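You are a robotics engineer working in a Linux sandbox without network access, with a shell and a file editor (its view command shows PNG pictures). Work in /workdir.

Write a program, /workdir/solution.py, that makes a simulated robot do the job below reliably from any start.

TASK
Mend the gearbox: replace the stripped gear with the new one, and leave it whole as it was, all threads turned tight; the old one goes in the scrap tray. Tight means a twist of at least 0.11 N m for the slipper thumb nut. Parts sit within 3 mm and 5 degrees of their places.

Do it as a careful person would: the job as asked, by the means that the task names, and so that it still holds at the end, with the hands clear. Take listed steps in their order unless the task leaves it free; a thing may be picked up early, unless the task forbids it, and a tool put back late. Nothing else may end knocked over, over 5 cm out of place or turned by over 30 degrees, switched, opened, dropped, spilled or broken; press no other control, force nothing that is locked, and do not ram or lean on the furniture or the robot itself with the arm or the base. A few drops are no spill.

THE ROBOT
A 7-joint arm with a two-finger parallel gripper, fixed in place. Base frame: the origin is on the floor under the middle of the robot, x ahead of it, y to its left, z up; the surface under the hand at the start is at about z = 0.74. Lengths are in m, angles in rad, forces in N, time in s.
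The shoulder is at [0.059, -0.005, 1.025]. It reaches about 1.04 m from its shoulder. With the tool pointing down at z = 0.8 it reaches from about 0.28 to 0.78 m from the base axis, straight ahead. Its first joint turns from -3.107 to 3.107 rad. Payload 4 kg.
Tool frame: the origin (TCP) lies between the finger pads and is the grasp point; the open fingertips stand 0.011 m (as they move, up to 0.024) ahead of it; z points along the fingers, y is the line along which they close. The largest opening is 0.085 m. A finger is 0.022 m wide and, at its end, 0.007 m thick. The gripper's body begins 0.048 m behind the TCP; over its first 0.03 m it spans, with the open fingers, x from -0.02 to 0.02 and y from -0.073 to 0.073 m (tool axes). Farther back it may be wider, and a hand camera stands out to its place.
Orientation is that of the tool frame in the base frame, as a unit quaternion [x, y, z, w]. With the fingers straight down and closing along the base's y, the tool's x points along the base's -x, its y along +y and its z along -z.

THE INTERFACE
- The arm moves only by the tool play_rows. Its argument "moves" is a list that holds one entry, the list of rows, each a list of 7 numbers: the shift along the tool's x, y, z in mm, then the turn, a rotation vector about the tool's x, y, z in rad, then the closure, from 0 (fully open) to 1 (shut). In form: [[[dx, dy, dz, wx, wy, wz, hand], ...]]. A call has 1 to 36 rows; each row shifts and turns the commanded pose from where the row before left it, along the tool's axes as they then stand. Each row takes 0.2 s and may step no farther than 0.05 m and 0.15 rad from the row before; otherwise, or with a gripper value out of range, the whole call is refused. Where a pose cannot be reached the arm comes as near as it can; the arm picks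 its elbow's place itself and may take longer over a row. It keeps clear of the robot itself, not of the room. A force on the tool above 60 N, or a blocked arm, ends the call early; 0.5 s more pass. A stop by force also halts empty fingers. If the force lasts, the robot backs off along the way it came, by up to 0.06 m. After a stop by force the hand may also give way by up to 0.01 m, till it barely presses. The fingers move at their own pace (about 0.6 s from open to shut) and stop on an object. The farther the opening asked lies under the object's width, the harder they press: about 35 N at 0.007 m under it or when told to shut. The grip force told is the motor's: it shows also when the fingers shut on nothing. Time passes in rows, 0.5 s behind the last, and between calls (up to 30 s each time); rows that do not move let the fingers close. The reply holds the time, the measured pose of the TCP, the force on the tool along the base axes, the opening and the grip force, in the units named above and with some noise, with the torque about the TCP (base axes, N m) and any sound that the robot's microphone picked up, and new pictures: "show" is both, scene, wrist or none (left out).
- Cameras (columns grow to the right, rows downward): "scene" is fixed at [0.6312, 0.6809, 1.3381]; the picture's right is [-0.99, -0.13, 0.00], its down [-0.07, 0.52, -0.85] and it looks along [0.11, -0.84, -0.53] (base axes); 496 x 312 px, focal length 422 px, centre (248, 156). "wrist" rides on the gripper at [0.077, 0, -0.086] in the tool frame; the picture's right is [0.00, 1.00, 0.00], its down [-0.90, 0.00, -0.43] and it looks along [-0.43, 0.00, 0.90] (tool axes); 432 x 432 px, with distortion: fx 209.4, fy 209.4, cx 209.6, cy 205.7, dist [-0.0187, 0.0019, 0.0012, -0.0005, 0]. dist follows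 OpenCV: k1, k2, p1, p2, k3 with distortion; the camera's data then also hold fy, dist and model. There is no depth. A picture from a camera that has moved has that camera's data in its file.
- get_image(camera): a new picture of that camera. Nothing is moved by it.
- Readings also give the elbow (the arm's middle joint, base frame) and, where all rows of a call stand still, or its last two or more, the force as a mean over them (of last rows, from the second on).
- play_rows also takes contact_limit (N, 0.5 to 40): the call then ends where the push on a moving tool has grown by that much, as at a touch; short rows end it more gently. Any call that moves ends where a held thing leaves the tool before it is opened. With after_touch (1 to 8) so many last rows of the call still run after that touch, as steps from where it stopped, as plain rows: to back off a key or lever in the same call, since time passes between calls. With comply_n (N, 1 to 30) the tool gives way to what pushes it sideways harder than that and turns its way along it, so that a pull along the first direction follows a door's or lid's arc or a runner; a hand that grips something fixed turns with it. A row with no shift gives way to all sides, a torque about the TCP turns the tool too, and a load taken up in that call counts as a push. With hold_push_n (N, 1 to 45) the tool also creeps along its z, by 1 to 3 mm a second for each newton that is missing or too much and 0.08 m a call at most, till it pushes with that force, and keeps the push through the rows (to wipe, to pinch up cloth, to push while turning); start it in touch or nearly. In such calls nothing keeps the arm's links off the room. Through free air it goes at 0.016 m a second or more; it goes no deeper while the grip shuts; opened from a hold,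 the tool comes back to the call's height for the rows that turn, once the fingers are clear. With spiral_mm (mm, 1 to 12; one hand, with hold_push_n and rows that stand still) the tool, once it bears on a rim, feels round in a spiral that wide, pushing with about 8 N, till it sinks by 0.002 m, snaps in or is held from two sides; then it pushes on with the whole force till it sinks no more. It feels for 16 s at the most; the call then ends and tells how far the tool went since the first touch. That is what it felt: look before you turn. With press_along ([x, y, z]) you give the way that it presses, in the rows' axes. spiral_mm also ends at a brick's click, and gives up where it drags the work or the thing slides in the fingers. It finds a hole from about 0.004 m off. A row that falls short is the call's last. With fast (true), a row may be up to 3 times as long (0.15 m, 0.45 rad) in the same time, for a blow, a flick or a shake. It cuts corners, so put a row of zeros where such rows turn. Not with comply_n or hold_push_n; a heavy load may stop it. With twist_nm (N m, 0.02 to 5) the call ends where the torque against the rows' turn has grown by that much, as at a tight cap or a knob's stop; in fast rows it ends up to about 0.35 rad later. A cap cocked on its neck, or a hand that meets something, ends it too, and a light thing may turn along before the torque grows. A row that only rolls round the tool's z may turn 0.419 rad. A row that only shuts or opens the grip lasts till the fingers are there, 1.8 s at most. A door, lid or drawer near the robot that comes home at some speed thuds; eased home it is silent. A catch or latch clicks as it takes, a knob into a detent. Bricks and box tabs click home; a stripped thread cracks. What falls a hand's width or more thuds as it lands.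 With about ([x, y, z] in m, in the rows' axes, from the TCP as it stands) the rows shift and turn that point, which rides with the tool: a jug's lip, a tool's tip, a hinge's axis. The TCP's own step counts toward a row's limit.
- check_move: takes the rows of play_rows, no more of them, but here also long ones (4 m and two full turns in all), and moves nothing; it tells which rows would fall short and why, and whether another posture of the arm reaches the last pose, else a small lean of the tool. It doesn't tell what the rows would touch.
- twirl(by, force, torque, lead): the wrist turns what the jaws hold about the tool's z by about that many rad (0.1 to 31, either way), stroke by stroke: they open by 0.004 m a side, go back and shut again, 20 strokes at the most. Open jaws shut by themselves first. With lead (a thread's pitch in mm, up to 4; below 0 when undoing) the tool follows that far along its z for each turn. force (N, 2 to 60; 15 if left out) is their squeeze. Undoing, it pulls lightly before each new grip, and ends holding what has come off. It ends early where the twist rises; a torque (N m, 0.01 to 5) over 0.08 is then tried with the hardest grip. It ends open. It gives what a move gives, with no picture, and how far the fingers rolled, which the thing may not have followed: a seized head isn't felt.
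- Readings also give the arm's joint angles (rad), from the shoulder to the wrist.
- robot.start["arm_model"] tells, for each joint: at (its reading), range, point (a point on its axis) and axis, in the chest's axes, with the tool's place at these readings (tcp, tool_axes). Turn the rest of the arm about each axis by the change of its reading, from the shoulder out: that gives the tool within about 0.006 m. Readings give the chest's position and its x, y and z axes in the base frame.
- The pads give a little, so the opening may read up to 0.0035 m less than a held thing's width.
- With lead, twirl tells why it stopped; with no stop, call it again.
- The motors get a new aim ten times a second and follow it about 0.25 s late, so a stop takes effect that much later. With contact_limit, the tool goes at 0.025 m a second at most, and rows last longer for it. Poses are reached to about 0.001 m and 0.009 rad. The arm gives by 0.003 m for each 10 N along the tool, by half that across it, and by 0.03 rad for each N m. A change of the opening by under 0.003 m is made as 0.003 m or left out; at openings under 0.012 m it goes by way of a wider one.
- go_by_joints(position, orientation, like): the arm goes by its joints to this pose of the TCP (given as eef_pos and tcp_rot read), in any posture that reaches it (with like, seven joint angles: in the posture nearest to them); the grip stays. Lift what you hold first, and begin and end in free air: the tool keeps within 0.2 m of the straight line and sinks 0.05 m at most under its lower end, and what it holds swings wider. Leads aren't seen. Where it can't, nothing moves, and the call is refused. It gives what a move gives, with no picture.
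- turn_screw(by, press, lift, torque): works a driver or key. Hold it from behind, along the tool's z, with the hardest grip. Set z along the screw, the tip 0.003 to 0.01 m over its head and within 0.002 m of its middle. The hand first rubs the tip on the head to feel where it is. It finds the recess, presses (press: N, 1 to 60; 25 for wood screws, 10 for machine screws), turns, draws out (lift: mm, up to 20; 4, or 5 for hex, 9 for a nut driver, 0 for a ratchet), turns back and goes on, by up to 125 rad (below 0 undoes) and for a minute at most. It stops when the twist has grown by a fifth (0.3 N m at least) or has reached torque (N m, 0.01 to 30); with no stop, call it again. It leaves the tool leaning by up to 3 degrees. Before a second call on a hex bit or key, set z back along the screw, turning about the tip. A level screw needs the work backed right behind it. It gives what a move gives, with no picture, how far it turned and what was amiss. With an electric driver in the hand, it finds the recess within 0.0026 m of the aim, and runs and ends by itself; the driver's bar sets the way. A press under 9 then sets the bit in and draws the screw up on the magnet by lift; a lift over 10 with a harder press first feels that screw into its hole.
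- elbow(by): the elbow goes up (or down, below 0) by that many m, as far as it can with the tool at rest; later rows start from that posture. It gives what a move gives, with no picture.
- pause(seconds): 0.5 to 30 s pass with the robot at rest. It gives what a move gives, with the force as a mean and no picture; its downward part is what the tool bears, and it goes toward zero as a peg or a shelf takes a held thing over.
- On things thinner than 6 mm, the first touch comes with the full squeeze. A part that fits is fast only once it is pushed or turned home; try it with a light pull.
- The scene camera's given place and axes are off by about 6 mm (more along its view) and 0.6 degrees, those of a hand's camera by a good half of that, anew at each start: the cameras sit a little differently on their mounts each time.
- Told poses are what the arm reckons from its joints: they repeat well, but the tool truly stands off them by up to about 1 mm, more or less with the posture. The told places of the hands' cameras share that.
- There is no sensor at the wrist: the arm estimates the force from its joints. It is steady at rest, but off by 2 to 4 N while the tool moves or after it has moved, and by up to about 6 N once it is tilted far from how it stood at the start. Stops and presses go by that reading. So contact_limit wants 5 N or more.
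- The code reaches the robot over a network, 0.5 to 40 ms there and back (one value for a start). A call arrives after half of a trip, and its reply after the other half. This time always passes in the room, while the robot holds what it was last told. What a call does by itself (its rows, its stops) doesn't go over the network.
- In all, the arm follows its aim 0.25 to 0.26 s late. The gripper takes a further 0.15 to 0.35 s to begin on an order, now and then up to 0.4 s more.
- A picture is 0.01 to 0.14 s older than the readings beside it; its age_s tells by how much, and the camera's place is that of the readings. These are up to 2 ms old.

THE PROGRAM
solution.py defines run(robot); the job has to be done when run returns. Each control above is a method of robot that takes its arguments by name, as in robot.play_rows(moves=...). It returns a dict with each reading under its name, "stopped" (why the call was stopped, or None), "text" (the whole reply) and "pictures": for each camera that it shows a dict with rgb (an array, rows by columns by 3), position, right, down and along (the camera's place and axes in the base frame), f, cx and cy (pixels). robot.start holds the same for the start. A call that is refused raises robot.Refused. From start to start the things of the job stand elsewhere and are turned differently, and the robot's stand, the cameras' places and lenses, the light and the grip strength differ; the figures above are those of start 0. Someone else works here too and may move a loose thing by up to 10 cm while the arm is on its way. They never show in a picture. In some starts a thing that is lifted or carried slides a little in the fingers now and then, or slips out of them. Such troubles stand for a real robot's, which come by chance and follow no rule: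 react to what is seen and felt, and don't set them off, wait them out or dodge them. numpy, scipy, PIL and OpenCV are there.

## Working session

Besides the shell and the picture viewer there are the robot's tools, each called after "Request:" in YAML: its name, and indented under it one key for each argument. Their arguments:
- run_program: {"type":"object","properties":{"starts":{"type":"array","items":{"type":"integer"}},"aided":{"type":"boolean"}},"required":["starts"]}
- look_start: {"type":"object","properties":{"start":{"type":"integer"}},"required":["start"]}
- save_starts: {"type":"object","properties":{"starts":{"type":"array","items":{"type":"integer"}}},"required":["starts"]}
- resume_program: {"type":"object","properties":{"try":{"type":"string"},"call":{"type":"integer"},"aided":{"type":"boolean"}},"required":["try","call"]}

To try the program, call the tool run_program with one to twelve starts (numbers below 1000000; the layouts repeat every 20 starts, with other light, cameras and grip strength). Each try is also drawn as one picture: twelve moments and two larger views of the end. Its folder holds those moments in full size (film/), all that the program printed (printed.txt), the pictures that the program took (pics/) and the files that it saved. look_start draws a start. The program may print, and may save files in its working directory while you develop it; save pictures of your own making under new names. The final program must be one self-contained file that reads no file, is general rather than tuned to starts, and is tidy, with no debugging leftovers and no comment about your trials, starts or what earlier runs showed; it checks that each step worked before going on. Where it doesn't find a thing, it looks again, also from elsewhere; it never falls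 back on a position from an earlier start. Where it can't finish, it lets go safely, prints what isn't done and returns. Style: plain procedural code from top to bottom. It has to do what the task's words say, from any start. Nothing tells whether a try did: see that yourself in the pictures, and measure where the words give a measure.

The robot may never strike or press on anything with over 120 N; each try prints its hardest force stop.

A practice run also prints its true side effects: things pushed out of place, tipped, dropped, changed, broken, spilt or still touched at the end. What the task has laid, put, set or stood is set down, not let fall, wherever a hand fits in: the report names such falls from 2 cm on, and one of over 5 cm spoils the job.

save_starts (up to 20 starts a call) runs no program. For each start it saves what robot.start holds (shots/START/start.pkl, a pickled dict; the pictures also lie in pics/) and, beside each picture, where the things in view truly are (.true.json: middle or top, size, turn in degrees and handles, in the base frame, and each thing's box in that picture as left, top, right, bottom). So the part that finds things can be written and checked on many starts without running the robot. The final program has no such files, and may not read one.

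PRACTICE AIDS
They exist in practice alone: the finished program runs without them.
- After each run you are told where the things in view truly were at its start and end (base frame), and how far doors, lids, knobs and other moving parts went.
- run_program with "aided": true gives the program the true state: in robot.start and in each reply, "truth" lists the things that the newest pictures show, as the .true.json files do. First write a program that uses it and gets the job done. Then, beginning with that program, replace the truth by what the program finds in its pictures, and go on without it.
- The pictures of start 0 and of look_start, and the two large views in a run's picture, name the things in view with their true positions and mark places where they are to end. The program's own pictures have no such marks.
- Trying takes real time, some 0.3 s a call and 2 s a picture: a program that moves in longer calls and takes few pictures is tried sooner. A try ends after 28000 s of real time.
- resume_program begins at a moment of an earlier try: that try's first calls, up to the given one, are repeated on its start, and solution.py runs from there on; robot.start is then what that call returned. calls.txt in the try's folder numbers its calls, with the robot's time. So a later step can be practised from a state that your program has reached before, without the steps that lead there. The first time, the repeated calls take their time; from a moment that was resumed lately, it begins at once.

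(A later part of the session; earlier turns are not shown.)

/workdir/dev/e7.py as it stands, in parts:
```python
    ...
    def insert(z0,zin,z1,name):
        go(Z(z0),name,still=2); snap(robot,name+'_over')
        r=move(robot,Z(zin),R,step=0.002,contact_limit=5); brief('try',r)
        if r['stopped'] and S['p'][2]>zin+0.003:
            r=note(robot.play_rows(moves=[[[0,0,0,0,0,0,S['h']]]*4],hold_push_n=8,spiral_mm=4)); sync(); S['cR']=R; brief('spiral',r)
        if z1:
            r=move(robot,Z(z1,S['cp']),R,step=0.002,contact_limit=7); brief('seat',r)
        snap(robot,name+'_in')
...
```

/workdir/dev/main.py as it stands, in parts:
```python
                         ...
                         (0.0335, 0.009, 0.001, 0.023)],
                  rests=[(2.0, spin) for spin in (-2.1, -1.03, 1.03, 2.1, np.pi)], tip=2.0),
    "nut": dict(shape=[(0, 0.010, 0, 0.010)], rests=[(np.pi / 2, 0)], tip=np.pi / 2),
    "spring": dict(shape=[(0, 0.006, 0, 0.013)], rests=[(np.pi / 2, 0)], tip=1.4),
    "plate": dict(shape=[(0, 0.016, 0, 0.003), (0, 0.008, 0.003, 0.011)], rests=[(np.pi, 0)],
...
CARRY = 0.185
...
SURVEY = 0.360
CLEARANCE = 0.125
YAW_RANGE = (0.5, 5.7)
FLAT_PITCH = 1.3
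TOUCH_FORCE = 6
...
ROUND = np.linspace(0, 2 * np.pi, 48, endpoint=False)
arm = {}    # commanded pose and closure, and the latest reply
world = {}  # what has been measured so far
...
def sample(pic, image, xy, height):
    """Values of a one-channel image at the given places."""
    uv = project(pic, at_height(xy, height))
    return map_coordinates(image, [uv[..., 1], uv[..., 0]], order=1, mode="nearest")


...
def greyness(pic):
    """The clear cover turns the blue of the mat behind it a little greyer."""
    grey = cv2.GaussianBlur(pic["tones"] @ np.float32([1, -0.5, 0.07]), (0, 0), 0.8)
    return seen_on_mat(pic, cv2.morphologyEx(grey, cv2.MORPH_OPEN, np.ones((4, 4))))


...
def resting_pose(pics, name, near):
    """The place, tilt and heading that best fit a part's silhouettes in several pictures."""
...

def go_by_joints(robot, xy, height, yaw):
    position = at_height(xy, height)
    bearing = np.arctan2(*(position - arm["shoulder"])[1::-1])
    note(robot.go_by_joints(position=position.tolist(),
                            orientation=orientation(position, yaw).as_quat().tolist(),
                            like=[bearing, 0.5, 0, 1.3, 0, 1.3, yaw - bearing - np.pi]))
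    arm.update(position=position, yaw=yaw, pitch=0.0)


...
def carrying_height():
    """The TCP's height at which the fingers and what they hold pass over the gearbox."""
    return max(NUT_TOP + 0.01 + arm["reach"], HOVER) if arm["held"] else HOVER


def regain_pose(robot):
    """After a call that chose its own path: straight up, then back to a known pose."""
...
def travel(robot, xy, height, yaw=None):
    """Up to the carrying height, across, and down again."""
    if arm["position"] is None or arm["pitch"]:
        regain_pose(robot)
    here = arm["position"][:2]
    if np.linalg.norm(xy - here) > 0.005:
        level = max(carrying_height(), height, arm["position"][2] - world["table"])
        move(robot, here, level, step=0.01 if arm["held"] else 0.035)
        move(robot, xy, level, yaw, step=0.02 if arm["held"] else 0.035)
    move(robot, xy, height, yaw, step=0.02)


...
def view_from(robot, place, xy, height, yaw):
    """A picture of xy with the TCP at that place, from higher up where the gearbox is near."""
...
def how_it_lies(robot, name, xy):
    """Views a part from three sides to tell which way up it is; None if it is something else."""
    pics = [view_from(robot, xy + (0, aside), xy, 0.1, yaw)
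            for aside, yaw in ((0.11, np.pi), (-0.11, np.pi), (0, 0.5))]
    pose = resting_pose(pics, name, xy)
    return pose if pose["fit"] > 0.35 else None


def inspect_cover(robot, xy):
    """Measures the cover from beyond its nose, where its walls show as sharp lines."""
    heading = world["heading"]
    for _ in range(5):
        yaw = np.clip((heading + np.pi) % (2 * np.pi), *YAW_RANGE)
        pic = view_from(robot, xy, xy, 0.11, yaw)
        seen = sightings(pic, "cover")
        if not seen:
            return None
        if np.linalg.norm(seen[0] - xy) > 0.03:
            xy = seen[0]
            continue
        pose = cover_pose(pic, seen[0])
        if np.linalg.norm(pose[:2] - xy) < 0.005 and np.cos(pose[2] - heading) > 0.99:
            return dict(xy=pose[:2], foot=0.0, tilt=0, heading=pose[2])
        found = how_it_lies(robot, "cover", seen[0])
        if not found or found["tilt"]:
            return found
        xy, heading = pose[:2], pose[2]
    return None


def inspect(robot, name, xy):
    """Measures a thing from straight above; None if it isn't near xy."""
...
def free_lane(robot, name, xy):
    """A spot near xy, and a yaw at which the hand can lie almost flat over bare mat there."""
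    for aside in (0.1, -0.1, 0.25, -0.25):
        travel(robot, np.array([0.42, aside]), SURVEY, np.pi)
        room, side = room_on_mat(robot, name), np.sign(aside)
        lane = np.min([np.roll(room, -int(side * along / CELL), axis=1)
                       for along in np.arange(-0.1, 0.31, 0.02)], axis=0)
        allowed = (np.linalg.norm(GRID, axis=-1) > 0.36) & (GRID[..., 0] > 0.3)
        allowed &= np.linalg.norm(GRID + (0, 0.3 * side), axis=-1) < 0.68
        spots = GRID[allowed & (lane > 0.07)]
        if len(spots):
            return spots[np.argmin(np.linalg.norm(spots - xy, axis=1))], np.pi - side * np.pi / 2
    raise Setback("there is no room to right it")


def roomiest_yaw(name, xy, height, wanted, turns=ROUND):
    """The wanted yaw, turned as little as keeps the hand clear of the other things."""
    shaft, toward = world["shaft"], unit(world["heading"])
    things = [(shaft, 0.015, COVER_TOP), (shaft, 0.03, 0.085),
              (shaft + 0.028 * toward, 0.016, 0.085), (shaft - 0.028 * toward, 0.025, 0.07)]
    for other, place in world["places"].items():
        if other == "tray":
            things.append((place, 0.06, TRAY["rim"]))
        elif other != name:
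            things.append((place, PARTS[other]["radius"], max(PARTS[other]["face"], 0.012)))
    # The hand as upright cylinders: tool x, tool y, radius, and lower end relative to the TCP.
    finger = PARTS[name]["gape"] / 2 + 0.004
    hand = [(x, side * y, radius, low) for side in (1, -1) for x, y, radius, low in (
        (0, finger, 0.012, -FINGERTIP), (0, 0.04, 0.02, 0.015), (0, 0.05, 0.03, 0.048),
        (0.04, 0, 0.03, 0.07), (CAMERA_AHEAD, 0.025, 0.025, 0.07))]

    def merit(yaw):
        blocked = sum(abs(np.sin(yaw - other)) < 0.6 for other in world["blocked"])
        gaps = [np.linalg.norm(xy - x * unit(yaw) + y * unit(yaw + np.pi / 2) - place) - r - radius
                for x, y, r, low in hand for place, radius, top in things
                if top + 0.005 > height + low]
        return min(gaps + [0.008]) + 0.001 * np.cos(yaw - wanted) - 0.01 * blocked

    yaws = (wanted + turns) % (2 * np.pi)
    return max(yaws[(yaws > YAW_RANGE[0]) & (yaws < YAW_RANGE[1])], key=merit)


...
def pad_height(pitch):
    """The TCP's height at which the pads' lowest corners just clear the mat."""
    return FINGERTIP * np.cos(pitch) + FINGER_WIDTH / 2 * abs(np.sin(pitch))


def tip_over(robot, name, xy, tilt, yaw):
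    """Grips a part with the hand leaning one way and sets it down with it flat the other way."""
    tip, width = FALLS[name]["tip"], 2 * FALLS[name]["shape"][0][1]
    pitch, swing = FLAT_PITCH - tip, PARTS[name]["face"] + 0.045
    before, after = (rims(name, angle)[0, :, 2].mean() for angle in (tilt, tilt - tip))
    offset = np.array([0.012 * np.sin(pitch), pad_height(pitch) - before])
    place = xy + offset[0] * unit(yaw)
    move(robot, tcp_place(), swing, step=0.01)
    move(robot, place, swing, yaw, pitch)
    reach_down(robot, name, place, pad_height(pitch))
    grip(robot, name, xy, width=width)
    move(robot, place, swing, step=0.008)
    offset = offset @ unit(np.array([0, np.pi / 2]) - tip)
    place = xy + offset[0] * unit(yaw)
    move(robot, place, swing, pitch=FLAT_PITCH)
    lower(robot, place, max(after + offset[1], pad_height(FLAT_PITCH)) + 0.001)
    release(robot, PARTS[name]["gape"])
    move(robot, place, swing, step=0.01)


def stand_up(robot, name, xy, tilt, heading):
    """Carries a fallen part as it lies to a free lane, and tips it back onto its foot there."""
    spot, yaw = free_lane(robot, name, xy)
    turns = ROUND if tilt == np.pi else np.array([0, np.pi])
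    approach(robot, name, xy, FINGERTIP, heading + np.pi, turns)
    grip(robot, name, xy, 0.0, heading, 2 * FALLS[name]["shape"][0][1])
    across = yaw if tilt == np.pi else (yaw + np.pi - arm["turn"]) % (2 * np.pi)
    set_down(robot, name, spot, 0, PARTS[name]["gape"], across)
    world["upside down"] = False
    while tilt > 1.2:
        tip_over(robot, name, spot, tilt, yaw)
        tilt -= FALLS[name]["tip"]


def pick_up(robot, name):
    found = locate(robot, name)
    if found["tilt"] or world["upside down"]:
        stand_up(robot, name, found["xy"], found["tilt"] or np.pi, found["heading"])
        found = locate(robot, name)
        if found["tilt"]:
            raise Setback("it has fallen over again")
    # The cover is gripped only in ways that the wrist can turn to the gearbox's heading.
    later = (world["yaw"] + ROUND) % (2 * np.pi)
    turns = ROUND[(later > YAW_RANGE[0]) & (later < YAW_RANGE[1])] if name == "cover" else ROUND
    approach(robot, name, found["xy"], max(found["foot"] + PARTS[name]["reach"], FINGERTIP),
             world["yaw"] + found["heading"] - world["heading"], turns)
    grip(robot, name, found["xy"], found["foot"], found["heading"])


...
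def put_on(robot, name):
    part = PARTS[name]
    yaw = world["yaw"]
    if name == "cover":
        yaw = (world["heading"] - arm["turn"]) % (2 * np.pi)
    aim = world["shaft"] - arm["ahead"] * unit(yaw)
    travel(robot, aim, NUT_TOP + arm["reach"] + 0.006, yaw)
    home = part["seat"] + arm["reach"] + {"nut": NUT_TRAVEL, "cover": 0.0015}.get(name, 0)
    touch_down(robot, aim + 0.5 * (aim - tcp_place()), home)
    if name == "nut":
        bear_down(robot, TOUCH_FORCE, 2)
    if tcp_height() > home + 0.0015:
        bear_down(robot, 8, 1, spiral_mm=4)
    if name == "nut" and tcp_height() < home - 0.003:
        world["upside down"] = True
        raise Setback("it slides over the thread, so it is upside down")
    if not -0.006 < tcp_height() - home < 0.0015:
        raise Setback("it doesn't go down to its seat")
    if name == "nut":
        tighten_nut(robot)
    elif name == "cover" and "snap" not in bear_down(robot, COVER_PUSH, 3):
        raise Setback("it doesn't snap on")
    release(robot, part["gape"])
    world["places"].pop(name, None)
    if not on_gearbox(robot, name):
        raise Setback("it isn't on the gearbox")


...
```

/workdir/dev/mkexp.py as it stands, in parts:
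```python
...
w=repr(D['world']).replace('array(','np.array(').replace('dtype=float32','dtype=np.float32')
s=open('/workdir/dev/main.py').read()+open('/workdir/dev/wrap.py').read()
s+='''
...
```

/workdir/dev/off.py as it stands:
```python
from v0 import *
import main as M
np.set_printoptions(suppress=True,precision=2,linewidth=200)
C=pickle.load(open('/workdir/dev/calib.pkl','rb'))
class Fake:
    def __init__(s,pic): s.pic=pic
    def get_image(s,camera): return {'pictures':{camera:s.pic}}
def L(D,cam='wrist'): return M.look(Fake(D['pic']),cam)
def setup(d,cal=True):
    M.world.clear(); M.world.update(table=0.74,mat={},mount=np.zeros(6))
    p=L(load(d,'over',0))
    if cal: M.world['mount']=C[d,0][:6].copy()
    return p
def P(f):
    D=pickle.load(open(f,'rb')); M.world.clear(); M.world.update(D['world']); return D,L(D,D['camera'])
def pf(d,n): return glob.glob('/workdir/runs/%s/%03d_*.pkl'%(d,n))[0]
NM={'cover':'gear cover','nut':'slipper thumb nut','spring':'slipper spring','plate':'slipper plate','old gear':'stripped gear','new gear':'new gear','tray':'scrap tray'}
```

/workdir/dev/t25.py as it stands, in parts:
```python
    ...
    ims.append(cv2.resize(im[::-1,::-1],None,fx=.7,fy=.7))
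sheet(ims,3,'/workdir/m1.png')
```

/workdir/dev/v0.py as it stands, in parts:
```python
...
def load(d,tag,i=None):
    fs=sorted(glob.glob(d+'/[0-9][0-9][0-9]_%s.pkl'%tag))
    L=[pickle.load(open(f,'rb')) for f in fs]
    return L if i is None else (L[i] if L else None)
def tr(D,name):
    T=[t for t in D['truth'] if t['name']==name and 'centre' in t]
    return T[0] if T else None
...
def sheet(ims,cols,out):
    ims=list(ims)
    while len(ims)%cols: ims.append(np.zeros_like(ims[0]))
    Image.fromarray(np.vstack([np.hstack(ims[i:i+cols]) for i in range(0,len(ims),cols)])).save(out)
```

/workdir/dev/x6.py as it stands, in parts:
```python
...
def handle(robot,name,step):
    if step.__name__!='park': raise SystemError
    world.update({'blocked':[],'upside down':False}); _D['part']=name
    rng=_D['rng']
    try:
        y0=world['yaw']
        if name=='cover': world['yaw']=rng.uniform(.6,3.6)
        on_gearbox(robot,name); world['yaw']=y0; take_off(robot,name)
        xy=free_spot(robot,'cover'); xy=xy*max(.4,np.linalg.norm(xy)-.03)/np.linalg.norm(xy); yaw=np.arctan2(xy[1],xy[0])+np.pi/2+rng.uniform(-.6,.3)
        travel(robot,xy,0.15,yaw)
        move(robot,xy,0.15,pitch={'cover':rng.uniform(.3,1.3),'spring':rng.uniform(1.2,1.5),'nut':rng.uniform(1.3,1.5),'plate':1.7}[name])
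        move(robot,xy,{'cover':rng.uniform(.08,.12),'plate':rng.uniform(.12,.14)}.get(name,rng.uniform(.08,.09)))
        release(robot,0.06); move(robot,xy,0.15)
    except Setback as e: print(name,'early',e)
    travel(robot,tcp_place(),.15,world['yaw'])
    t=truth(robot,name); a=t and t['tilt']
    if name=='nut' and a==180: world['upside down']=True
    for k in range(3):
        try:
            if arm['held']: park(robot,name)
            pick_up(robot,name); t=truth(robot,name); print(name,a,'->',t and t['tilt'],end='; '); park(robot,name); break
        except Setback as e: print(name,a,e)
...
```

Request:
resume_program:
  try: "021_start62"
  call: 29
  aided: true

```text
start 62: the program ran to its end; ended at 199 s after 59 calls; force stops 0; side effects: none; picture: runs/024_start62/film.png
truly, at the start (base frame, m): new gear middle [0.575, 0.055, 0.761], turned -90.0 degrees; slipper plate middle [0.59, -0.1, 0.823], turned -90.0 degrees; slipper thumb nut middle [0.59, -0.1, 0.847], turned -90.0 degrees; gear cover middle [0.59, -0.108, 0.828], turned -90.0 degrees; stripped gear middle [0.59, -0.1, 0.815], turned -90.0 degrees; scrap tray top [0.58, -0.285, 0.744], turned -90.0 degrees; scrap tray middle [0.58, -0.285, 0.754], turned -90.0 degrees
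truly, at the end (base frame, m): new gear middle [0.575, 0.055, 0.761], turned -90.0 degrees; slipper plate middle [0.59, -0.1, 0.823], turned -90.0 degrees; slipper spring middle [0.59, -0.1, 0.835], turned -90.0 degrees; slipper thumb nut middle [0.59, -0.1, 0.847], turned -90.0 degrees; gear cover middle [0.59, -0.108, 0.828], turned -90.0 degrees; stripped gear middle [0.59, -0.1, 0.815], turned -90.0 degrees; scrap tray top [0.58, -0.285, 0.744], turned -90.0 degrees; scrap tray middle [0.58, -0.285, 0.754], turned -90.0 degrees; leaflet middle [0.837, -0.196, 0.873], turned -97.0 degrees
0 h 0.0245 pad 0.0240 pitch 0.002 [-2.8, -1.4, 0.5] [0.12, -0.41, -0.07]
0.6 h 0.0269 pad 0.0260 pitch 0.605 [-0.3, 3.5, 2.3] [-0.25, 0.13, 0.13]
0.9 h 0.0241 pad 0.0235 pitch 0.904 [-0.6, 2.8, 0.9] [-0.36, 0.18, 0.35]
1.0 h 0.0229 pad 0.0222 pitch 0.998 [0.3, 2.2, 0.2] [-0.24, 0.31, 0.24]
1.1 h 0.0212 pad 0.0207 pitch 1.101 [-1.2, 2.4, 0.5] [-0.14, 0.16, 0.47]
1.2 h 0.0197 pad 0.0189 pitch 1.196 [-0.1, 2.5, 1.7] [-0.18, 0.32, 0.33]
1.3 h 0.0286 pad 0.0170 pitch 1.295 [-1.0, 1.7, 0.2] [-0.16, 0.37, 0.36]
1.4 h 0.0374 pad 0.0149 pitch 1.391 [0.4, 1.5, 1.3] [-0.1, 0.49, 0.1]
-0.3 h 0.0263 pad 0.0262 pitch 0.298 [-2.3, -0.1, 1.4] [-0.1, -0.22, -0.25]
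-0.5 h 0.0264 pad 0.0263 pitch 0.502 [-2.9, -0.3, 1.5] [-0.06, -0.33, -0.39]
-0.7 h 0.0256 pad 0.0254 pitch 0.700 [-0.6, -1.6, 1.5] [-0.02, 0.0, -0.26]
-0.8 h 0.0245 pad 0.0246 pitch 0.801 [-2.1, -1.4, -0.5] [0.26, -0.01, -0.45]
-0.9 h 0.0233 pad 0.0235 pitch 0.901 [-1.5, -0.2, -0.1] [0.17, 0.03, -0.49]
```

```bash
cd /workdir; grep -B6 -A3 "fell short" runs/022_start82/log.txt | cut -c1-330; grep "resting_pose\|lane\|truth" runs/022_start82/log.txt | cut -c1-150
```

```text
#308 play_rows pick_up>stand_up>approach>reach_down>set_opening  t 765.2 p [0.3196, 0.1698, 0.8037] F [0.5, -0.1, 2.4] Tz 0.02 o 0.0285 g 0.1 
#309 play_rows pick_up>stand_up>approach>reach_down>lower>move {'contact_limit': 8} t 768.3 p [0.3196, 0.1699, 0.7642] F [-1.9, 0.3, 1.2] Tz -0.06 o 0.0285 g 0.0 
    lower 0.0
#310 play_rows pick_up>stand_up>grip>set_opening  t 769.5 p [0.3197, 0.1699, 0.7643] F [-1.5, 0.2, 1.3] Tz -0.03 o 0.0067 g 0.1 
   !! #310 check_hold it isn't in the fingers [0.3197, 0.1699, 0.7643] 0.0067 0.1 None []
#313 play_rows pick_up>locate>inspect>view_from>travel>move  t 779.1 p [0.3215, 0.245, 0.8665] F [0.8, -0.2, 0.9] Tz 0.18 o 0.0067 g 0.0 ['out of reach, approached as far as the arm can: row 2 (row 2: joint 1, 7 at its end (1 is at the shoulder); sh']
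   !! #313 inspect the move fell short (out of reach) [0.3215, 0.245, 0.8665] 0.0067 0.0 None []
#315 go_by_joints on_gearbox>travel>regain_pose>go_by_joints  t 786.6 p [0.3216, 0.245, 0.8902] F [-0.5, -0.9, 1.1] Tz 0.04 o 0.0067 g 0.1 
#319 play_rows on_gearbox>set_opening  t 793.7 p [0.5901, -0.1004, 0.8908] F [0.1, 0.1, 1.5] Tz 0.08 o 0.05 g 0.0 
#320 pic 054 wrist on_gearbox_plate ['spring [0.286, 0.232, 0.746] 10.0 90']
#46 pic 012 wrist truth_cover ['cover [0.405, -0.198, 0.767] -172.0 0']
    resting_pose cover {'xy': [414.3, -198.2], 'foot': 0.0, 'tilt': 0.0, 'heading': 180.0, 'fit': 458.1}
#73 pic 019 wrist truth_cover ['cover [0.404, -0.198, 0.768] -173.0 1']
#120 pic 023 wrist truth_nut ['nut [0.443, -0.134, 0.75] 151.0 90']
    resting_pose nut {'xy': [443.0, -133.3], 'foot': 0.0, 'tilt': 90.0, 'heading': 60.0, 'fit': 467.0}
#145 pic 030 wrist free_lane-room_on_mat_nut 
   lane (array([ 0.34, -0.13]), np.float64(1.5707963267948966))
#181 pic 032 wrist truth_nut ['nut [0.334, -0.132, 0.746] 45.0 179']
#213 pic 036 wrist truth_spring ['spring [0.402, 0.021, 0.746] -163.0 90']
    resting_pose spring {'xy': [401.3, 20.0], 'foot': 0.0, 'tilt': 90.0, 'heading': 105.0, 'fit': 387.4}
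#238 pic 043 wrist free_lane-room_on_mat_spring 
   lane (array([0.33, 0.15]), np.float64(1.5707963267948966))
    resting_pose spring {'xy': [321.0, 168.8], 'foot': 0.0, 'tilt': 90.0, 'heading': 97.5, 'fit': 369.6}
    resting_pose spring {'xy': [321.0, 168.8], 'foot': 0.0, 'tilt': 90.0, 'heading': 97.5, 'fit': 364.7}
#304 pic 053 wrist free_lane-room_on_mat_spring 
   lane (array([ 0.38, -0.19]), np.float64(1.5707963267948966))
#337 pic 056 wrist truth_plate ['plate [0.418, -0.102, 0.748] -57.0 157', 'cover [0.455, -0.082, 0.767] -116.0 0']
    resting_pose plate {'xy': [468.2, -169.0], 'foot': 0.0, 'tilt': 0.0, 'heading': 7.5, 'fit': 222.3}
    resting_pose plate {'xy': [417.6, -101.5], 'foot': 0.0, 'tilt': 180.0, 'heading': 7.5, 'fit': 408.0}
#382 pic 068 wrist free_lane-room_on_mat_plate 
   lane (array([ 0.33, -0.15]), np.float64(1.5707963267948966))
#423 pic 071 wrist truth_plate ['plate [0.324, -0.138, 0.746] 169.0 0']
```

```bash
cd /workdir; python3 - <<'E'
import pickle,glob,numpy as np
np.set_printoptions(suppress=True,precision=2,linewidth=200)
for f in sorted(glob.glob('runs/022_start82/0*.pkl'))[36:58]:
    r=pickle.load(open(f,'rb'))['reply']; print(f[17:50],np.array(r['eef_pos']),np.array(r['joint angles']),np.array(r['elbow']))
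import collections
J=np.array([pickle.load(open(f,'rb'))['reply']['joint angles'] for f in glob.glob('runs/01[46]*/0*.pkl')]); print(J.min(0),J.max(0))
E
grep "fell short\|out of reach" runs/022_start82/log.txt | head -1 | cut -c150-600; grep -c "out of reach" runs/01[3469]*/log.txt | grep -v ":0"
```

```text
036_truth_spring.pkl [0.4  0.04 0.89] [-0.07  0.31 -0.23  2.08  0.1   0.76 -1.79] [ 0.19 -0.01  1.43]
037_locate-candidates_spring.pkl [ 0.59 -0.1   0.97] [-0.28  0.61 -0.15  1.27  0.09  1.26 -1.45] [ 0.29 -0.07  1.37]
038_locate-candidates_spring.pkl [ 0.59 -0.1   0.97] [-0.28  0.61 -0.15  1.27  0.09  1.26 -1.45] [ 0.29 -0.07  1.37]
039_inspect-view_from_spring.pkl [0.4  0.09 0.83] [ 0.1   0.48 -0.22  2.11  0.18  0.57 -2.02] [0.25 0.01 1.4 ]
040_how_it_lies-view_from_spring. [0.4  0.13 0.84] [-0.07  0.53 -0.59  2.06  0.46  0.69 -0.82] [ 0.27 -0.02  1.39]
041_how_it_lies-view_from_spring. [ 0.4  -0.09  0.84] [-0.69  0.5  -0.58  2.1   0.45  0.66 -0.19] [ 0.21 -0.13  1.4 ]
042_how_it_lies-view_from_spring. [0.4  0.02 0.84] [ 0.03  0.41 -0.04  2.15  0.03  0.59 -2.72] [ 0.23 -0.    1.41]
043_free_lane-room_on_mat_spring. [0.42 0.1  1.1 ] [ 0.01  0.16 -0.31  1.52  0.05  1.48 -0.33] [ 0.12 -0.01  1.44]
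044_inspect-view_from_spring.pkl [0.33 0.23 0.83] [ 0.51  0.48 -0.27  2.12  0.24  0.57 -2.52] [0.23 0.09 1.4 ]
045_inspect-view_from_spring.pkl [0.32 0.25 0.82] [ 0.55  0.49 -0.28  2.1   0.24  0.58 -2.57] [0.23 0.1  1.4 ]
046_how_it_lies-view_from_spring. [0.32 0.28 0.84] [ 0.34  0.58 -0.68  2.    0.53  0.75 -1.34] [0.28 0.07 1.38]
047_how_it_lies-view_from_spring. [0.32 0.06 0.84] [-0.34  0.38 -0.7   2.35  0.48  0.55 -0.74] [ 0.2  -0.06  1.42]
048_how_it_lies-view_from_spring. [0.32 0.17 0.84] [ 0.98  0.38  0.52  2.25 -0.35  0.58 -2.84] [0.15 0.13 1.41]
049_inspect-view_from_spring.pkl [0.32 0.25 0.82] [ 0.95  0.47  0.26  2.11 -0.22  0.58 -2.11] [0.18 0.15 1.4 ]
050_how_it_lies-view_from_spring. [0.32 0.28 0.84] [ 0.77  0.48 -0.07  2.02  0.05  0.65 -0.87] [0.2  0.13 1.4 ]
051_how_it_lies-view_from_spring. [0.32 0.06 0.84] [ 0.25  0.29  0.04  2.37 -0.02  0.48 -0.2 ] [0.18 0.03 1.43]
052_how_it_lies-view_from_spring. [0.32 0.17 0.84] [ 1.    0.39  0.54  2.25 -0.36  0.59 -2.82] [0.15 0.13 1.41]
053_free_lane-room_on_mat_spring. [0.42 0.1  1.1 ] [ 2.38 -0.6   1.42  1.56  0.59  1.66 -0.93] [ 0.23 -0.15  1.38]
054_on_gearbox_plate.pkl [ 0.59 -0.1   0.89] [-0.13  0.68  0.1   1.4  -0.07  1.06 -1.33] [ 0.32 -0.04  1.35]
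055_free_spot-room_on_mat_plate.p [ 0.59 -0.1   0.89] [-0.13  0.68  0.11  1.4  -0.08  1.08 -1.33] [ 0.32 -0.04  1.35]
056_truth_plate.pkl [0.4  0.04 0.89] [-0.08  0.31 -0.24  2.07  0.1   0.77 -1.8 ] [ 0.19 -0.02  1.43]
057_locate-candidates_plate.pkl [ 0.59 -0.1   0.97] [-0.28  0.61 -0.16  1.27  0.09  1.26 -1.46] [ 0.29 -0.07  1.37]
[-0.7   0.08 -0.83  0.35 -0.37  0.56 -2.73] [0.72 1.26 0.58 2.23 0.59 1.74 1.69]
ch, approached as far as the arm can: row 2 (row 2: joint 1, 7 at its end (1 is at the shoulder); sh']
```

```bash
cd /workdir; python3 - <<'E'
s=open('dev/main.py').read()
def rep(a,b,n=1):
    global s
    assert s.count(a)==n,(s.count(a),a)
    s=s.replace(a,b)
rep('FLAT_PITCH = 1.3','FLAT_PITCH = 1.17')
rep('YAW_RANGE = (0.5, 5.7)\n','WRIST_RANGE = 2.65\n')
rep('np.pi)], tip=2.0),','np.pi)], tip=1.95),')
rep('''                  tip=2.0),''','''                  tip=1.97),''')
rep('tip=1.4),','tip=1.32),')
rep('offset = np.array([0.012 * np.sin(pitch), pad_height(pitch) - before])','offset = np.array([-0.008, pad_height(pitch) - before])')
rep('pose["fit"] > 0.35','pose["fit"] > 0.25')
rep('(0, 0.5))]','(0, 1.0))]')
rep('''def go_by_joints(robot''','''def nearest_yaw(xy, yaw):
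    """That yaw, or the nearest to it that the wrist can take with the TCP over xy."""
    middle = np.arctan2(xy[1], xy[0]) + np.pi
    return middle + np.clip((yaw - middle + np.pi) % (2 * np.pi) - np.pi, -WRIST_RANGE, WRIST_RANGE)


def go_by_joints(robot''')
rep('''    if arm["position"] is None or arm["pitch"]:
        regain_pose(robot)
    here = arm["position"][:2]
    if np.linalg.norm(xy - here) > 0.005:
        level = max(carrying_height(), height, arm["position"][2] - world["table"])
''','''    elbow_aside = abs(arm["reply"]["joint angles"][2]) > 1
    if arm["position"] is None or arm["pitch"] or elbow_aside:
        regain_pose(robot)
    here = arm["position"][:2]
    if np.linalg.norm(xy - here) > 0.005:
        level = max(carrying_height(), height)
''')
rep('''        yaw = np.clip((heading + np.pi) % (2 * np.pi), *YAW_RANGE)
        pic = view_from(robot, xy, xy, 0.11, yaw)
''','''        pic = view_from(robot, xy, xy, 0.11, nearest_yaw(xy, heading + np.pi))
''')
rep('travel(robot, np.array([0.42, aside]), SURVEY, np.pi)','travel(robot, np.array([0.42, aside]), CARRY + 0.1, np.pi)')
rep('''    yaws = (wanted + turns) % (2 * np.pi)
    return max(yaws[(yaws > YAW_RANGE[0]) & (yaws < YAW_RANGE[1])], key=merit)
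''','''    yaws = nearest_yaw(xy, wanted + turns)
    return max(yaws[np.cos(yaws - wanted - turns) > 0.999], key=merit)
''')
rep('''    across = yaw if tilt == np.pi else (yaw + np.pi - arm["turn"]) % (2 * np.pi)
''','''    across = yaw if tilt == np.pi else nearest_yaw(spot, yaw + np.pi - arm["turn"])
''')
rep('''    # The cover is gripped only in ways that the wrist can turn to the gearbox's heading.
    later = (world["yaw"] + ROUND) % (2 * np.pi)
    turns = ROUND[(later > YAW_RANGE[0]) & (later < YAW_RANGE[1])] if name == "cover" else ROUND
''','''    turns = ROUND
    if name == "cover":  # The wrist must be able to bring it to the gearbox's heading.
        yaws = world["yaw"] + turns
        turns = turns[np.cos(nearest_yaw(world["shaft"], yaws) - yaws) > 0.9999]
''')
rep('''        yaw = (world["heading"] - arm["turn"]) % (2 * np.pi)
''','''        yaw = nearest_yaw(world["shaft"], world["heading"] - arm["turn"])
''')
open('dev/main.py','w').write(s)
x=open('dev/x6.py').read()
x=x.replace("xy=xy*max(.4,np.linalg.norm(xy)-.03)/np.linalg.norm(xy)","xy=xy*np.clip(np.linalg.norm(xy)-.03,.4,.56)/np.linalg.norm(xy)").replace("'cover':rng.uniform(.3,1.3)","'cover':rng.uniform(.7,1.4)").replace("rng.uniform(-.6,.3)","rng.uniform(-.2,.3)")
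open('dev/x6.py','w').write(x)
E
cat dev/main.py dev/wrap.py dev/x6.py > solution.py; python3 -c "import solution"
```

```text
(no output)
```

Request:
run_program:
  starts: [80,81,82,83,86,88,94,97]
  aided: true

```text
start 80: the program ran to its end; ended at 794 s after 370 calls; force stops 0; side effects: none; picture: runs/025_start80/film.png
truly, at the start (base frame, m): new gear middle [0.725, 0.155, 0.761], turned -90.0 degrees; slipper plate middle [0.74, 0.0, 0.823], turned -90.0 degrees; slipper thumb nut middle [0.74, 0.0, 0.847], turned -90.0 degrees; gear cover middle [0.74, -0.008, 0.828], turned -90.0 degrees; stripped gear middle [0.74, 0.0, 0.815], turned -90.0 degrees; scrap tray top [0.73, -0.185, 0.744], turned -90.0 degrees
truly, at the end (base frame, m): new gear middle [0.725, 0.155, 0.761], turned -90.0 degrees; slipper plate middle [0.612, 0.042, 0.745], turned -46.0 degrees; slipper spring middle [0.643, 0.095, 0.746], turned 71.0 degrees; slipper thumb nut middle [0.617, -0.052, 0.745], turned 125.0 degrees; stripped gear middle [0.74, 0.0, 0.815], turned -90.0 degrees; scrap tray top [0.73, -0.185, 0.744], turned -90.0 degrees; scrap tray middle [0.73, -0.185, 0.754], turned -90.0 degrees; leaflet middle [0.993, 0.03, 0.873], turned -107.0 degrees
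cover 0 it isn't in the fingers
cover 0 the cover wasn't found
cover 0 the cover wasn't found
nut 0 -> 0; spring 90 -> 0; plate 0 -> 0;

start 81: the program ran to its end; ended at 847 s after 374 calls; force stops 0; side effects: none; picture: runs/025_start81/film.png
truly, at the start (base frame, m): new gear middle [0.625, 0.055, 0.761], turned -90.0 degrees; slipper plate middle [0.64, -0.1, 0.823], turned -90.0 degrees; slipper thumb nut middle [0.64, -0.1, 0.847], turned -90.0 degrees; gear cover middle [0.64, -0.108, 0.828], turned -90.0 degrees; stripped gear middle [0.64, -0.1, 0.815], turned -90.0 degrees; scrap tray top [0.63, -0.285, 0.744], turned -90.0 degrees
truly, at the end (base frame, m): new gear middle [0.625, 0.055, 0.761], turned -90.0 degrees; slipper plate middle [0.474, 0.022, 0.745], turned -53.0 degrees; slipper spring middle [0.467, -0.051, 0.746], turned -74.0 degrees; slipper thumb nut middle [0.527, -0.025, 0.745], turned 105.0 degrees; gear cover middle [0.516, -0.163, 0.767], turned -89.0 degrees; stripped gear middle [0.64, -0.1, 0.815], turned -90.0 degrees; scrap tray top [0.63, -0.285, 0.744], turned -90.0 degrees; scrap tray middle [0.63, -0.285, 0.754], turned -90.0 degrees
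cover 0 -> 1; nut 90 -> 0; spring 90 -> 2; plate 0 -> 1; plate 0 it isn't in the fingers
plate 0 -> 1;

start 82: the program ran to its end; ended at 995 s after 428 calls; force stops 0; side effects: none; picture: runs/025_start82/film.png
truly, at the start (base frame, m): new gear middle [0.575, 0.055, 0.761], turned -90.0 degrees; slipper plate middle [0.59, -0.1, 0.823], turned -90.0 degrees; slipper thumb nut middle [0.59, -0.1, 0.847], turned -90.0 degrees; gear cover middle [0.59, -0.108, 0.828], turned -90.0 degrees; stripped gear middle [0.59, -0.1, 0.815], turned -90.0 degrees; scrap tray top [0.58, -0.285, 0.744], turned -90.0 degrees
truly, at the end (base frame, m): new gear middle [0.575, 0.055, 0.761], turned -90.0 degrees; slipper plate middle [0.475, -0.172, 0.745], turned -83.0 degrees; slipper spring middle [0.488, -0.012, 0.746], turned 173.0 degrees; slipper thumb nut middle [0.455, -0.087, 0.745], turned -45.0 degrees; gear cover middle [0.387, -0.149, 0.767], turned -13.0 degrees; stripped gear middle [0.59, -0.1, 0.815], turned -90.0 degrees; scrap tray top [0.58, -0.285, 0.744], turned -90.0 degrees; scrap tray middle [0.58, -0.285, 0.754], turned -90.0 degrees; leaflet middle [0.837, -0.196, 0.873], turned -97.0 degrees
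cover 114 it has fallen over again
cover 114 it isn't in the fingers
cover 114 it isn't in the fingers
nut 90 -> 0; spring 90 it isn't in the fingers
spring 90 -> 0; plate 0 -> 0;

start 83: the program ran to its end; ended at 1029 s after 447 calls; force stops 0; side effects: none; picture: runs/025_start83/film.png
truly, at the start (base frame, m): new gear middle [0.725, 0.105, 0.761], turned -90.0 degrees; slipper plate middle [0.74, -0.05, 0.823], turned -90.0 degrees; slipper thumb nut middle [0.74, -0.05, 0.847], turned -90.0 degrees; gear cover middle [0.74, -0.058, 0.828], turned -90.0 degrees; stripped gear middle [0.74, -0.05, 0.815], turned -90.0 degrees; scrap tray top [0.73, -0.235, 0.744], turned -90.0 degrees
truly, at the end (base frame, m): new gear middle [0.725, 0.105, 0.761], turned -90.0 degrees; slipper plate middle [0.561, 0.014, 0.745], turned -49.0 degrees; slipper spring middle [0.597, -0.046, 0.746], turned 39.0 degrees; slipper thumb nut middle [0.622, 0.014, 0.745], turned 45.0 degrees; gear cover middle [0.619, -0.139, 0.767], turned -89.0 degrees; stripped gear middle [0.74, -0.05, 0.815], turned -90.0 degrees; scrap tray top [0.73, -0.235, 0.744], turned -90.0 degrees; scrap tray middle [0.73, -0.235, 0.754], turned -90.0 degrees; leaflet middle [0.99, 0.05, 0.873], turned -94.0 degrees
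cover 114 -> 0; nut 90 -> 180; spring 90 -> 0; plate 180 -> 0; plate 180 it isn't in the fingers
plate 180 -> 0;

start 86: the program ran to its end; ended at 958 s after 465 calls; force stops 0; side effects: gb cover is still touched; picture: runs/025_start86/film.png
truly, at the start (base frame, m): new gear middle [0.575, 0.205, 0.761], turned -90.0 degrees; slipper plate middle [0.59, 0.05, 0.823], turned -90.0 degrees; slipper thumb nut middle [0.59, 0.05, 0.847], turned -90.0 degrees; gear cover middle [0.59, 0.042, 0.828], turned -90.0 degrees; stripped gear middle [0.59, 0.05, 0.815], turned -90.0 degrees; scrap tray top [0.58, -0.135, 0.744], turned -90.0 degrees; scrap tray middle [0.58, -0.135, 0.754], turned -90.0 degrees
truly, at the end (base frame, m): new gear middle [0.575, 0.205, 0.761], turned -90.0 degrees; slipper plate middle [0.44, -0.036, 0.749], turned 32.0 degrees; slipper spring middle [0.424, 0.234, 0.746], turned 125.0 degrees; slipper thumb nut middle [0.472, 0.115, 0.745], turned 135.0 degrees; gear cover middle [0.466, -0.013, 0.767], turned -91.0 degrees; stripped gear middle [0.59, 0.05, 0.815], turned -90.0 degrees; scrap tray top [0.58, -0.135, 0.744], turned -90.0 degrees; scrap tray middle [0.58, -0.135, 0.754], turned -90.0 degrees
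cover 0 -> 0; nut 180 -> 0; spring 90 the fingers can't get round it
spring 90 it isn't in the fingers
spring 90 the spring wasn't found
plate 134 the fingers can't get round it
plate 134 the fingers can't get round it
plate 134 the fingers can't get round it

start 88: the program ran to its end; ended at 855 s after 368 calls; force stops 0; side effects: none; picture: runs/025_start88/film.png
truly, at the start (base frame, m): new gear middle [0.725, 0.205, 0.761], turned -90.0 degrees; slipper plate middle [0.74, 0.05, 0.823], turned -90.0 degrees; slipper thumb nut middle [0.74, 0.05, 0.847], turned -90.0 degrees; gear cover middle [0.74, 0.042, 0.828], turned -90.0 degrees; stripped gear middle [0.74, 0.05, 0.815], turned -90.0 degrees; scrap tray top [0.635, 0.083, 0.744], turned -84.0 degrees; scrap tray middle [0.635, 0.083, 0.754], turned -84.0 degrees
truly, at the end (base frame, m): 
cover 0 -> 0; nut 180 -> 0; spring 90 -> 180; plate None -> None;

start 94: the program ran to its end; ended at 774 s after 334 calls; force stops 0; side effects: none; picture: runs/025_start94/film.png
truly, at the start (base frame, m): new gear middle [0.675, 0.205, 0.761], turned -90.0 degrees; slipper plate middle [0.69, 0.05, 0.823], turned -90.0 degrees; slipper thumb nut middle [0.69, 0.05, 0.847], turned -90.0 degrees; gear cover middle [0.69, 0.042, 0.828], turned -90.0 degrees; stripped gear middle [0.69, 0.05, 0.815], turned -90.0 degrees; scrap tray top [0.776, 0.179, 0.744], turned 100.0 degrees
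truly, at the end (base frame, m): new gear middle [0.675, 0.205, 0.761], turned -90.0 degrees; slipper plate middle [0.592, -0.097, 0.745], turned 176.0 degrees; slipper spring middle [0.581, -0.031, 0.746], turned 129.0 degrees; slipper thumb nut middle [0.569, 0.11, 0.745], turned 112.0 degrees; gear cover middle [0.484, -0.007, 0.767], turned -93.0 degrees; stripped gear middle [0.69, 0.05, 0.815], turned -90.0 degrees; scrap tray top [0.776, 0.179, 0.744], turned 100.0 degrees; scrap tray middle [0.776, 0.179, 0.754], turned 100.0 degrees; leaflet middle [0.991, -0.024, 0.873], turned -87.0 degrees
cover 0 -> 0; nut 180 -> 0; spring 90 -> 0; plate 0 -> 0;

start 97: the program ran to its end; ended at 1049 s after 467 calls; force stops 0; side effects: none; picture: runs/025_start97/film.png
truly, at the start (base frame, m): new gear middle [0.675, 0.205, 0.761], turned -90.0 degrees; slipper plate middle [0.69, 0.05, 0.823], turned -90.0 degrees; slipper spring middle [0.69, 0.05, 0.835], turned -90.0 degrees; slipper thumb nut middle [0.69, 0.05, 0.847], turned -90.0 degrees; gear cover middle [0.69, 0.042, 0.828], turned -90.0 degrees; stripped gear middle [0.69, 0.05, 0.815], turned -90.0 degrees; scrap tray top [0.68, -0.135, 0.744], turned -90.0 degrees; scrap tray middle [0.68, -0.135, 0.754], turned -90.0 degrees
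truly, at the end (base frame, m): new gear middle [0.675, 0.205, 0.761], turned -90.0 degrees; slipper plate middle [0.581, 0.129, 0.745], turned -134.0 degrees; slipper spring middle [0.569, -0.011, 0.746], turned 93.0 degrees; slipper thumb nut middle [0.555, 0.059, 0.745], turned -45.0 degrees; gear cover middle [0.481, -0.103, 0.767], turned -33.0 degrees; scrap tray middle [0.68, -0.135, 0.754], turned -90.0 degrees; leaflet middle [0.92, 0.035, 0.873], turned -84.0 degrees
cover 114 the fingers can't get round it
cover 114 it isn't in the fingers
cover 114 it isn't in the fingers
nut 90 -> 0; spring 90 -> 0; plate 180 -> 0;
```

```bash
cd /workdir; cat > dev/sh.sh <<'E'
# usage: sh.sh rundir part [max]
awk -v p="$2" '/ pic /{on=($0 ~ "_"p"( |$)")} on' runs/$1/log.txt | grep -v "^    lower 0.0\|^    lower -\|roomiest\|view_from_[a-z]* $\|candidates_[a-z]* $\|reach_down>set_opening\|regain_pose\|free_spot\|^    inspect.*'fit'" | sed "s/pick_up>//; s/play_rows//; s/ F \[[^]]*\] Tz [-0-9.]*//; s/{'contact_limit': .}//; s/ t [0-9.]* p//; s/'foot': 0.0, //; s/stand_up>//; s/set_opening//; s/lower>move//" | cut -c1-${4:-150} | sed -n "${3:-1,60}p"
E
for s in 80 82 97; do echo == $s; bash dev/sh.sh 025_start$s cover 6,42; done
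```

```text
== 80
#33  take_off>move  [0.7395, -0.0008, 0.9212] o 0.0268 g 36.4 ['heard: pop']
#41  release>  [0.5532, -0.0879, 0.8246] o 0.0595 g 0.1 
#46 pic 012 wrist truth_cover ['cover [0.534, -0.143, 0.767] -174.0 0']
    resting_pose cover {'xy': [542.0, -176.4], 'tilt': 114.6, 'heading': 277.5, 'fit': 295.1}
#70 pic 018 wrist free_lane-room_on_mat_cover 
   lane (array([ 0.5 , -0.09]), np.float64(1.5707963267948966))
#75  approach>reach_down>  [0.542, -0.1761, 0.7638] o 0.0447 g 0.0 
#76  grip>  [0.5422, -0.1761, 0.7639] o 0.0 g 27.1 
   !! #76 check_hold it isn't in the fingers [0.5422, -0.1761, 0.7639] 0.0 27.1 None []
#78 pic 019 wrist inspect_cover-view_from_cover ['cover [0.53, -0.138, 0.767] -176.0 0']
    inspect cover None
    inspect cover None
    inspect cover None
    inspect cover None
    inspect cover None
   !! #118 pick_up the cover wasn't found [0.5367, -0.1354, 0.849] 0.0 26.5 None []
    inspect cover None
    inspect cover None
    inspect cover None
    inspect cover None
    inspect cover None
   !! #162 pick_up the cover wasn't found [0.5369, -0.1357, 0.8486] 0.0 26.7 None []
#166  on_gearbox>  [0.7402, -0.0, 0.8889] o 0.0499 g 0.1 
== 82
#33  take_off>move  [0.5897, -0.1002, 0.9226] o 0.0267 g 34.6 ['heard: pop']
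#41  release>  [0.4373, -0.1461, 0.8385] o 0.06 g 0.0 
#46 pic 012 wrist truth_cover ['cover [0.383, -0.149, 0.759] -154.0 114']
    resting_pose cover {'xy': [383.4, -130.8], 'tilt': 114.6, 'heading': 97.5, 'fit': 506.7}
#70 pic 018 wrist free_lane-room_on_mat_cover 
   lane (array([ 0.38, -0.13]), np.float64(1.5707963267948966))
#75  approach>reach_down>  [0.3832, -0.1298, 0.7632] o 0.0447 g 0.1 
#76  grip>  [0.3832, -0.1298, 0.764] o 0.0265 g 35.0 
   ahead 1.02 turn -180.0
#78  set_down>touch_down>move  [0.3834, -0.13, 0.7639] o 0.0265 g 34.6 ['touch']
    touch_down -0.1
#79  set_down>release>  [0.3834, -0.1301, 0.7639] o 0.0452 g 0.1 
#84  tip_over>reach_down>  [0.3828, -0.1382, 0.7643] o 0.0452 g 0.0 
#85  tip_over>grip>  [0.3828, -0.1384, 0.7648] o 0.0265 g 35.4 
   ahead 6.90 turn -90.0
#88  tip_over>  [0.3828, -0.1166, 0.7935] o 0.0265 g 34.6 
    lower 0.7
#89  tip_over>release>  [0.3827, -0.1166, 0.7925] o 0.0452 g 0.1 
#96 pic 019 wrist inspect_cover-view_from_cover ['cover [0.389, -0.131, 0.767] -28.0 0']
    resting_pose cover {'xy': [381.7, -98.2], 'tilt': 114.6, 'heading': 90.0, 'fit': 435.2}
   !! #108 pick_up it has fallen over again [0.3865, -0.1235, 0.8397] 0.0452 0.1 None []
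    resting_pose cover {'xy': [381.7, -98.2], 'tilt': 114.6, 'heading': 90.0, 'fit': 441.0}
#132 pic 028 wrist free_lane-room_on_mat_cover 
   lane (array([ 0.38, -0.1 ]), np.float64(1.5707963267948966))
#137  approach>reach_down>  [0.3821, -0.0973, 0.763] o 0.0452 g 0.0 
#138  grip>  [0.3819, -0.0974, 0.7639] o 0.0 g 25.8 
   !! #138 check_hold it isn't in the fingers [0.3819, -0.0974, 0.7639] 0.0 25.8 None []
#140 pic 029 wrist inspect_cover-view_from_cover ['cover [0.387, -0.143, 0.767] -24.0 0']
    resting_pose cover {'xy': [377.9, -109.8], 'tilt': 114.6, 'heading': 90.0, 'fit': 401.4}
#160 pic 034 wrist free_lane-room_on_mat_cover 
   lane (array([ 0.38, -0.11]), np.float64(1.5707963267948966))
#165  approach>reach_down>  [0.3784, -0.1083, 0.7634] o 0.0447 g 0.0 
#166  grip>  [0.3785, -0.1083, 0.7638] o 0.0 g 28.1 
   !! #166 check_hold it isn't in the fingers [0.3785, -0.1083, 0.7638] 0.0 28.1 None []
#170  on_gearbox>  [0.5902, -0.0978, 0.8895] o 0.0495 g 0.1 
== 97
#33  take_off>move  [0.6902, 0.049, 0.922] o 0.0269 g 31.1 ['heard: pop']
#41  release>  [0.5124, -0.1372, 0.8301] o 0.0601 g 0.0 
#46 pic 012 wrist truth_cover ['cover [0.488, -0.139, 0.759] -166.0 114']
    resting_pose cover {'xy': [492.3, -126.5], 'tilt': 114.6, 'heading': 82.5, 'fit': 407.4}
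#82 pic 021 wrist free_lane-room_on_mat_cover 
   lane (array([ 0.47, -0.09]), np.float64(1.5707963267948966))
#87  approach>reach_down>  [0.4956, -0.1256, 0.7998] o 0.0449 g 0.3 ['touch']
#88  approach>reach_down>  [0.4998, -0.1251, 0.7954] o 0.0452 g 0.9 ['touch']
#89  approach>reach_down>  [0.4988, -0.1248, 0.7827] o 0.0452 g 1.1 ['touch']
    lower 18.7
   !! #89 stand_up the fingers can't get round it [0.4988, -0.1248, 0.7827] 0.0452 1.1 stopped in row 6: the force on the tool changed by as much as w
#91 pic 022 wrist inspect_cover-view_from_cover ['cover [0.472, -0.148, 0.759] 178.0 114']
    resting_pose cover {'xy': [480.3, -133.0], 'tilt': 114.6, 'heading': 75.0, 'fit': 457.9}
#107 pic 026 wrist free_lane-room_on_mat_cover 
   lane (array([ 0.47, -0.1 ]), np.float64(1.5707963267948966))
#112  approach>reach_down>  [0.4879, -0.1318, 0.7626] o 0.0449 g 0.0 
#113  grip>  [0.4874, -0.131, 0.7642] o 0.0261 g 31.8 
   ahead 3.72 turn -180.0
#117  set_down>touch_down>move  [0.4762, -0.0955, 0.7643] o 0.0261 g 31.7 ['touch']
    touch_down 0.1
#118  set_down>release>  [0.4766, -0.0964, 0.7642] o 0.0452 g 0.1 
#123  tip_over>reach_down>  [0.4762, -0.1045, 0.7645] o 0.0452 g 0.0 
#124  tip_over>grip>  [0.4763, -0.1051, 0.7652] o 0.0265 g 31.6 
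   ahead 8.10 turn -90.0
#126  tip_over>move  [0.4745, -0.0833, 0.84] o 0.0 g 24.3 ['stopped in row 33: the held thing left the tool; the commanded pose is now the measured on
   !! #126 check_hold it isn't in the fingers [0.4745, -0.0833, 0.84] 0.0 24.3 stopped in row 33: the held thing left the tool; the commanded pose is 
#132 pic 027 wrist inspect_cover-view_from_cover ['cover [0.484, -0.091, 0.767] -26.0 0']
    inspect cover None
    resting_pose cover {'xy': [478.2, -57.9], 'tilt': 114.6, 'heading': 90.0, 'fit': 311.7}
#160 pic 034 wrist free_lane-room_on_mat_cover 
   lane (array([ 0.48, -0.06]), np.float64(1.5707963267948966))
#165  approach>reach_down>  [0.4773, -0.0573, 0.7634] o 0.0445 g 0.0 
#166  grip>  [0.4774, -0.0573, 0.7639] o 0.0 g 25.8 
   !! #166 check_hold it isn't in the fingers [0.4774, -0.0573, 0.7639] 0.0 25.8 None []
#170  on_gearbox>  [0.6895, 0.0508, 0.8901] o 0.0495 g 0.2 
```

```bash
cd /workdir; cat > dev/lies.py <<'E'
import sys; sys.path.insert(0,'/workdir/dev')
from off import *
from main import *
def sets(name,pat='02[2-9]_*',uniq=True):
    out=[]; seen=set()
    for d in sorted(glob.glob('/workdir/runs/'+pat)):
        fs=sorted(glob.glob(d+'/*how_it_lies-view_from_%s.pkl'%name))
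        for k in range(0,len(fs)-2,3):
            L_=[P(f) for f in fs[k:k+3]]; t=[tr(D,NM[name]) for D,_ in L_]; t=[x for x in t if x]
            near=np.array(L_[2][0]['reply']['eef_pos'][:2])
            t=t[-1] if t and np.linalg.norm(near-t[-1]['centre'][:2])<.04 else None
            key=(d,str(t and t['centre']))
            if uniq and t and key in seen: continue
            seen.add(key); out.append((fs[k][14:30],dict(M.world),t,[p for _,p in L_],near))
    return out
E
cat > dev/t26.py <<'E'
from lies import *
ims=[]
S=sets('cover')
for tag,w,t,pics,near in S:
    M.world.update(w); r=resting_pose(pics,'cover',near); print(tag,t and (t['centre'],t['yaw'],t['tilt']),r['tilt'],round(r['fit'],2),np.degrees(r['heading']).round())
    for p in pics:
        g=greyness(p); st=np.arange(-.09,.09,.001); a=sample(p,g,near+np.dstack(np.meshgrid(st,st,indexing='ij')),.0275); a=a-np.nanmedian(a)
        im=np.dstack([np.clip(np.nan_to_num(a)*1500+60,0,255)]*3).astype(np.uint8); im[np.isnan(a)]=(0,0,160); cv2.putText(im,'%s %s'%(t and t['tilt'],r['tilt']),(4,14),0,.5,(255,255,0),1); ims.append(im)
sheet(ims,9,'/workdir/m1.png')
E
cd dev; python3 t26.py
```

```text
022_start80/015_ ([0.557, -0.13, 0.767], 176.0, 0) 0 0.33 180.0
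022_start82/015_ ([0.405, -0.198, 0.767], -172.0, 0) 0 0.46 180.0
025_start80/015_ ([0.534, -0.143, 0.767], -174.0, 0) 2.0 0.29 278.0
025_start81/015_ ([0.486, -0.193, 0.767], -104.0, 0) 0 0.5 262.0
025_start82/015_ ([0.383, -0.149, 0.759], -154.0, 114) 2.0 0.52 105.0
025_start82/020_ ([0.389, -0.131, 0.767], -28.0, 0) 2.0 0.43 90.0
025_start82/031_ ([0.387, -0.143, 0.767], -24.0, 0) 2.0 0.4 90.0
025_start83/015_ ([0.509, -0.053, 0.759], 158.0, 114) 2.0 0.37 52.0
025_start83/020_ ([0.531, -0.043, 0.767], -27.0, 0) 0 0.34 338.0
025_start86/015_ ([0.44, 0.034, 0.767], -41.0, 0) 0 0.33 338.0
025_start88/018_ ([0.553, -0.118, 0.767], -150.0, 0) 2.0 0.36 97.0
025_start94/015_ ([0.543, 0.027, 0.767], -61.0, 0) 0 0.38 292.0
025_start97/018_ ([0.488, -0.139, 0.759], -166.0, 114) 2.0 0.41 82.0
025_start97/023_ ([0.472, -0.148, 0.759], 178.0, 114) 2.0 0.46 75.0
025_start97/031_ ([0.484, -0.091, 0.767], -26.0, 0) 2.0 0.31 232.0
```

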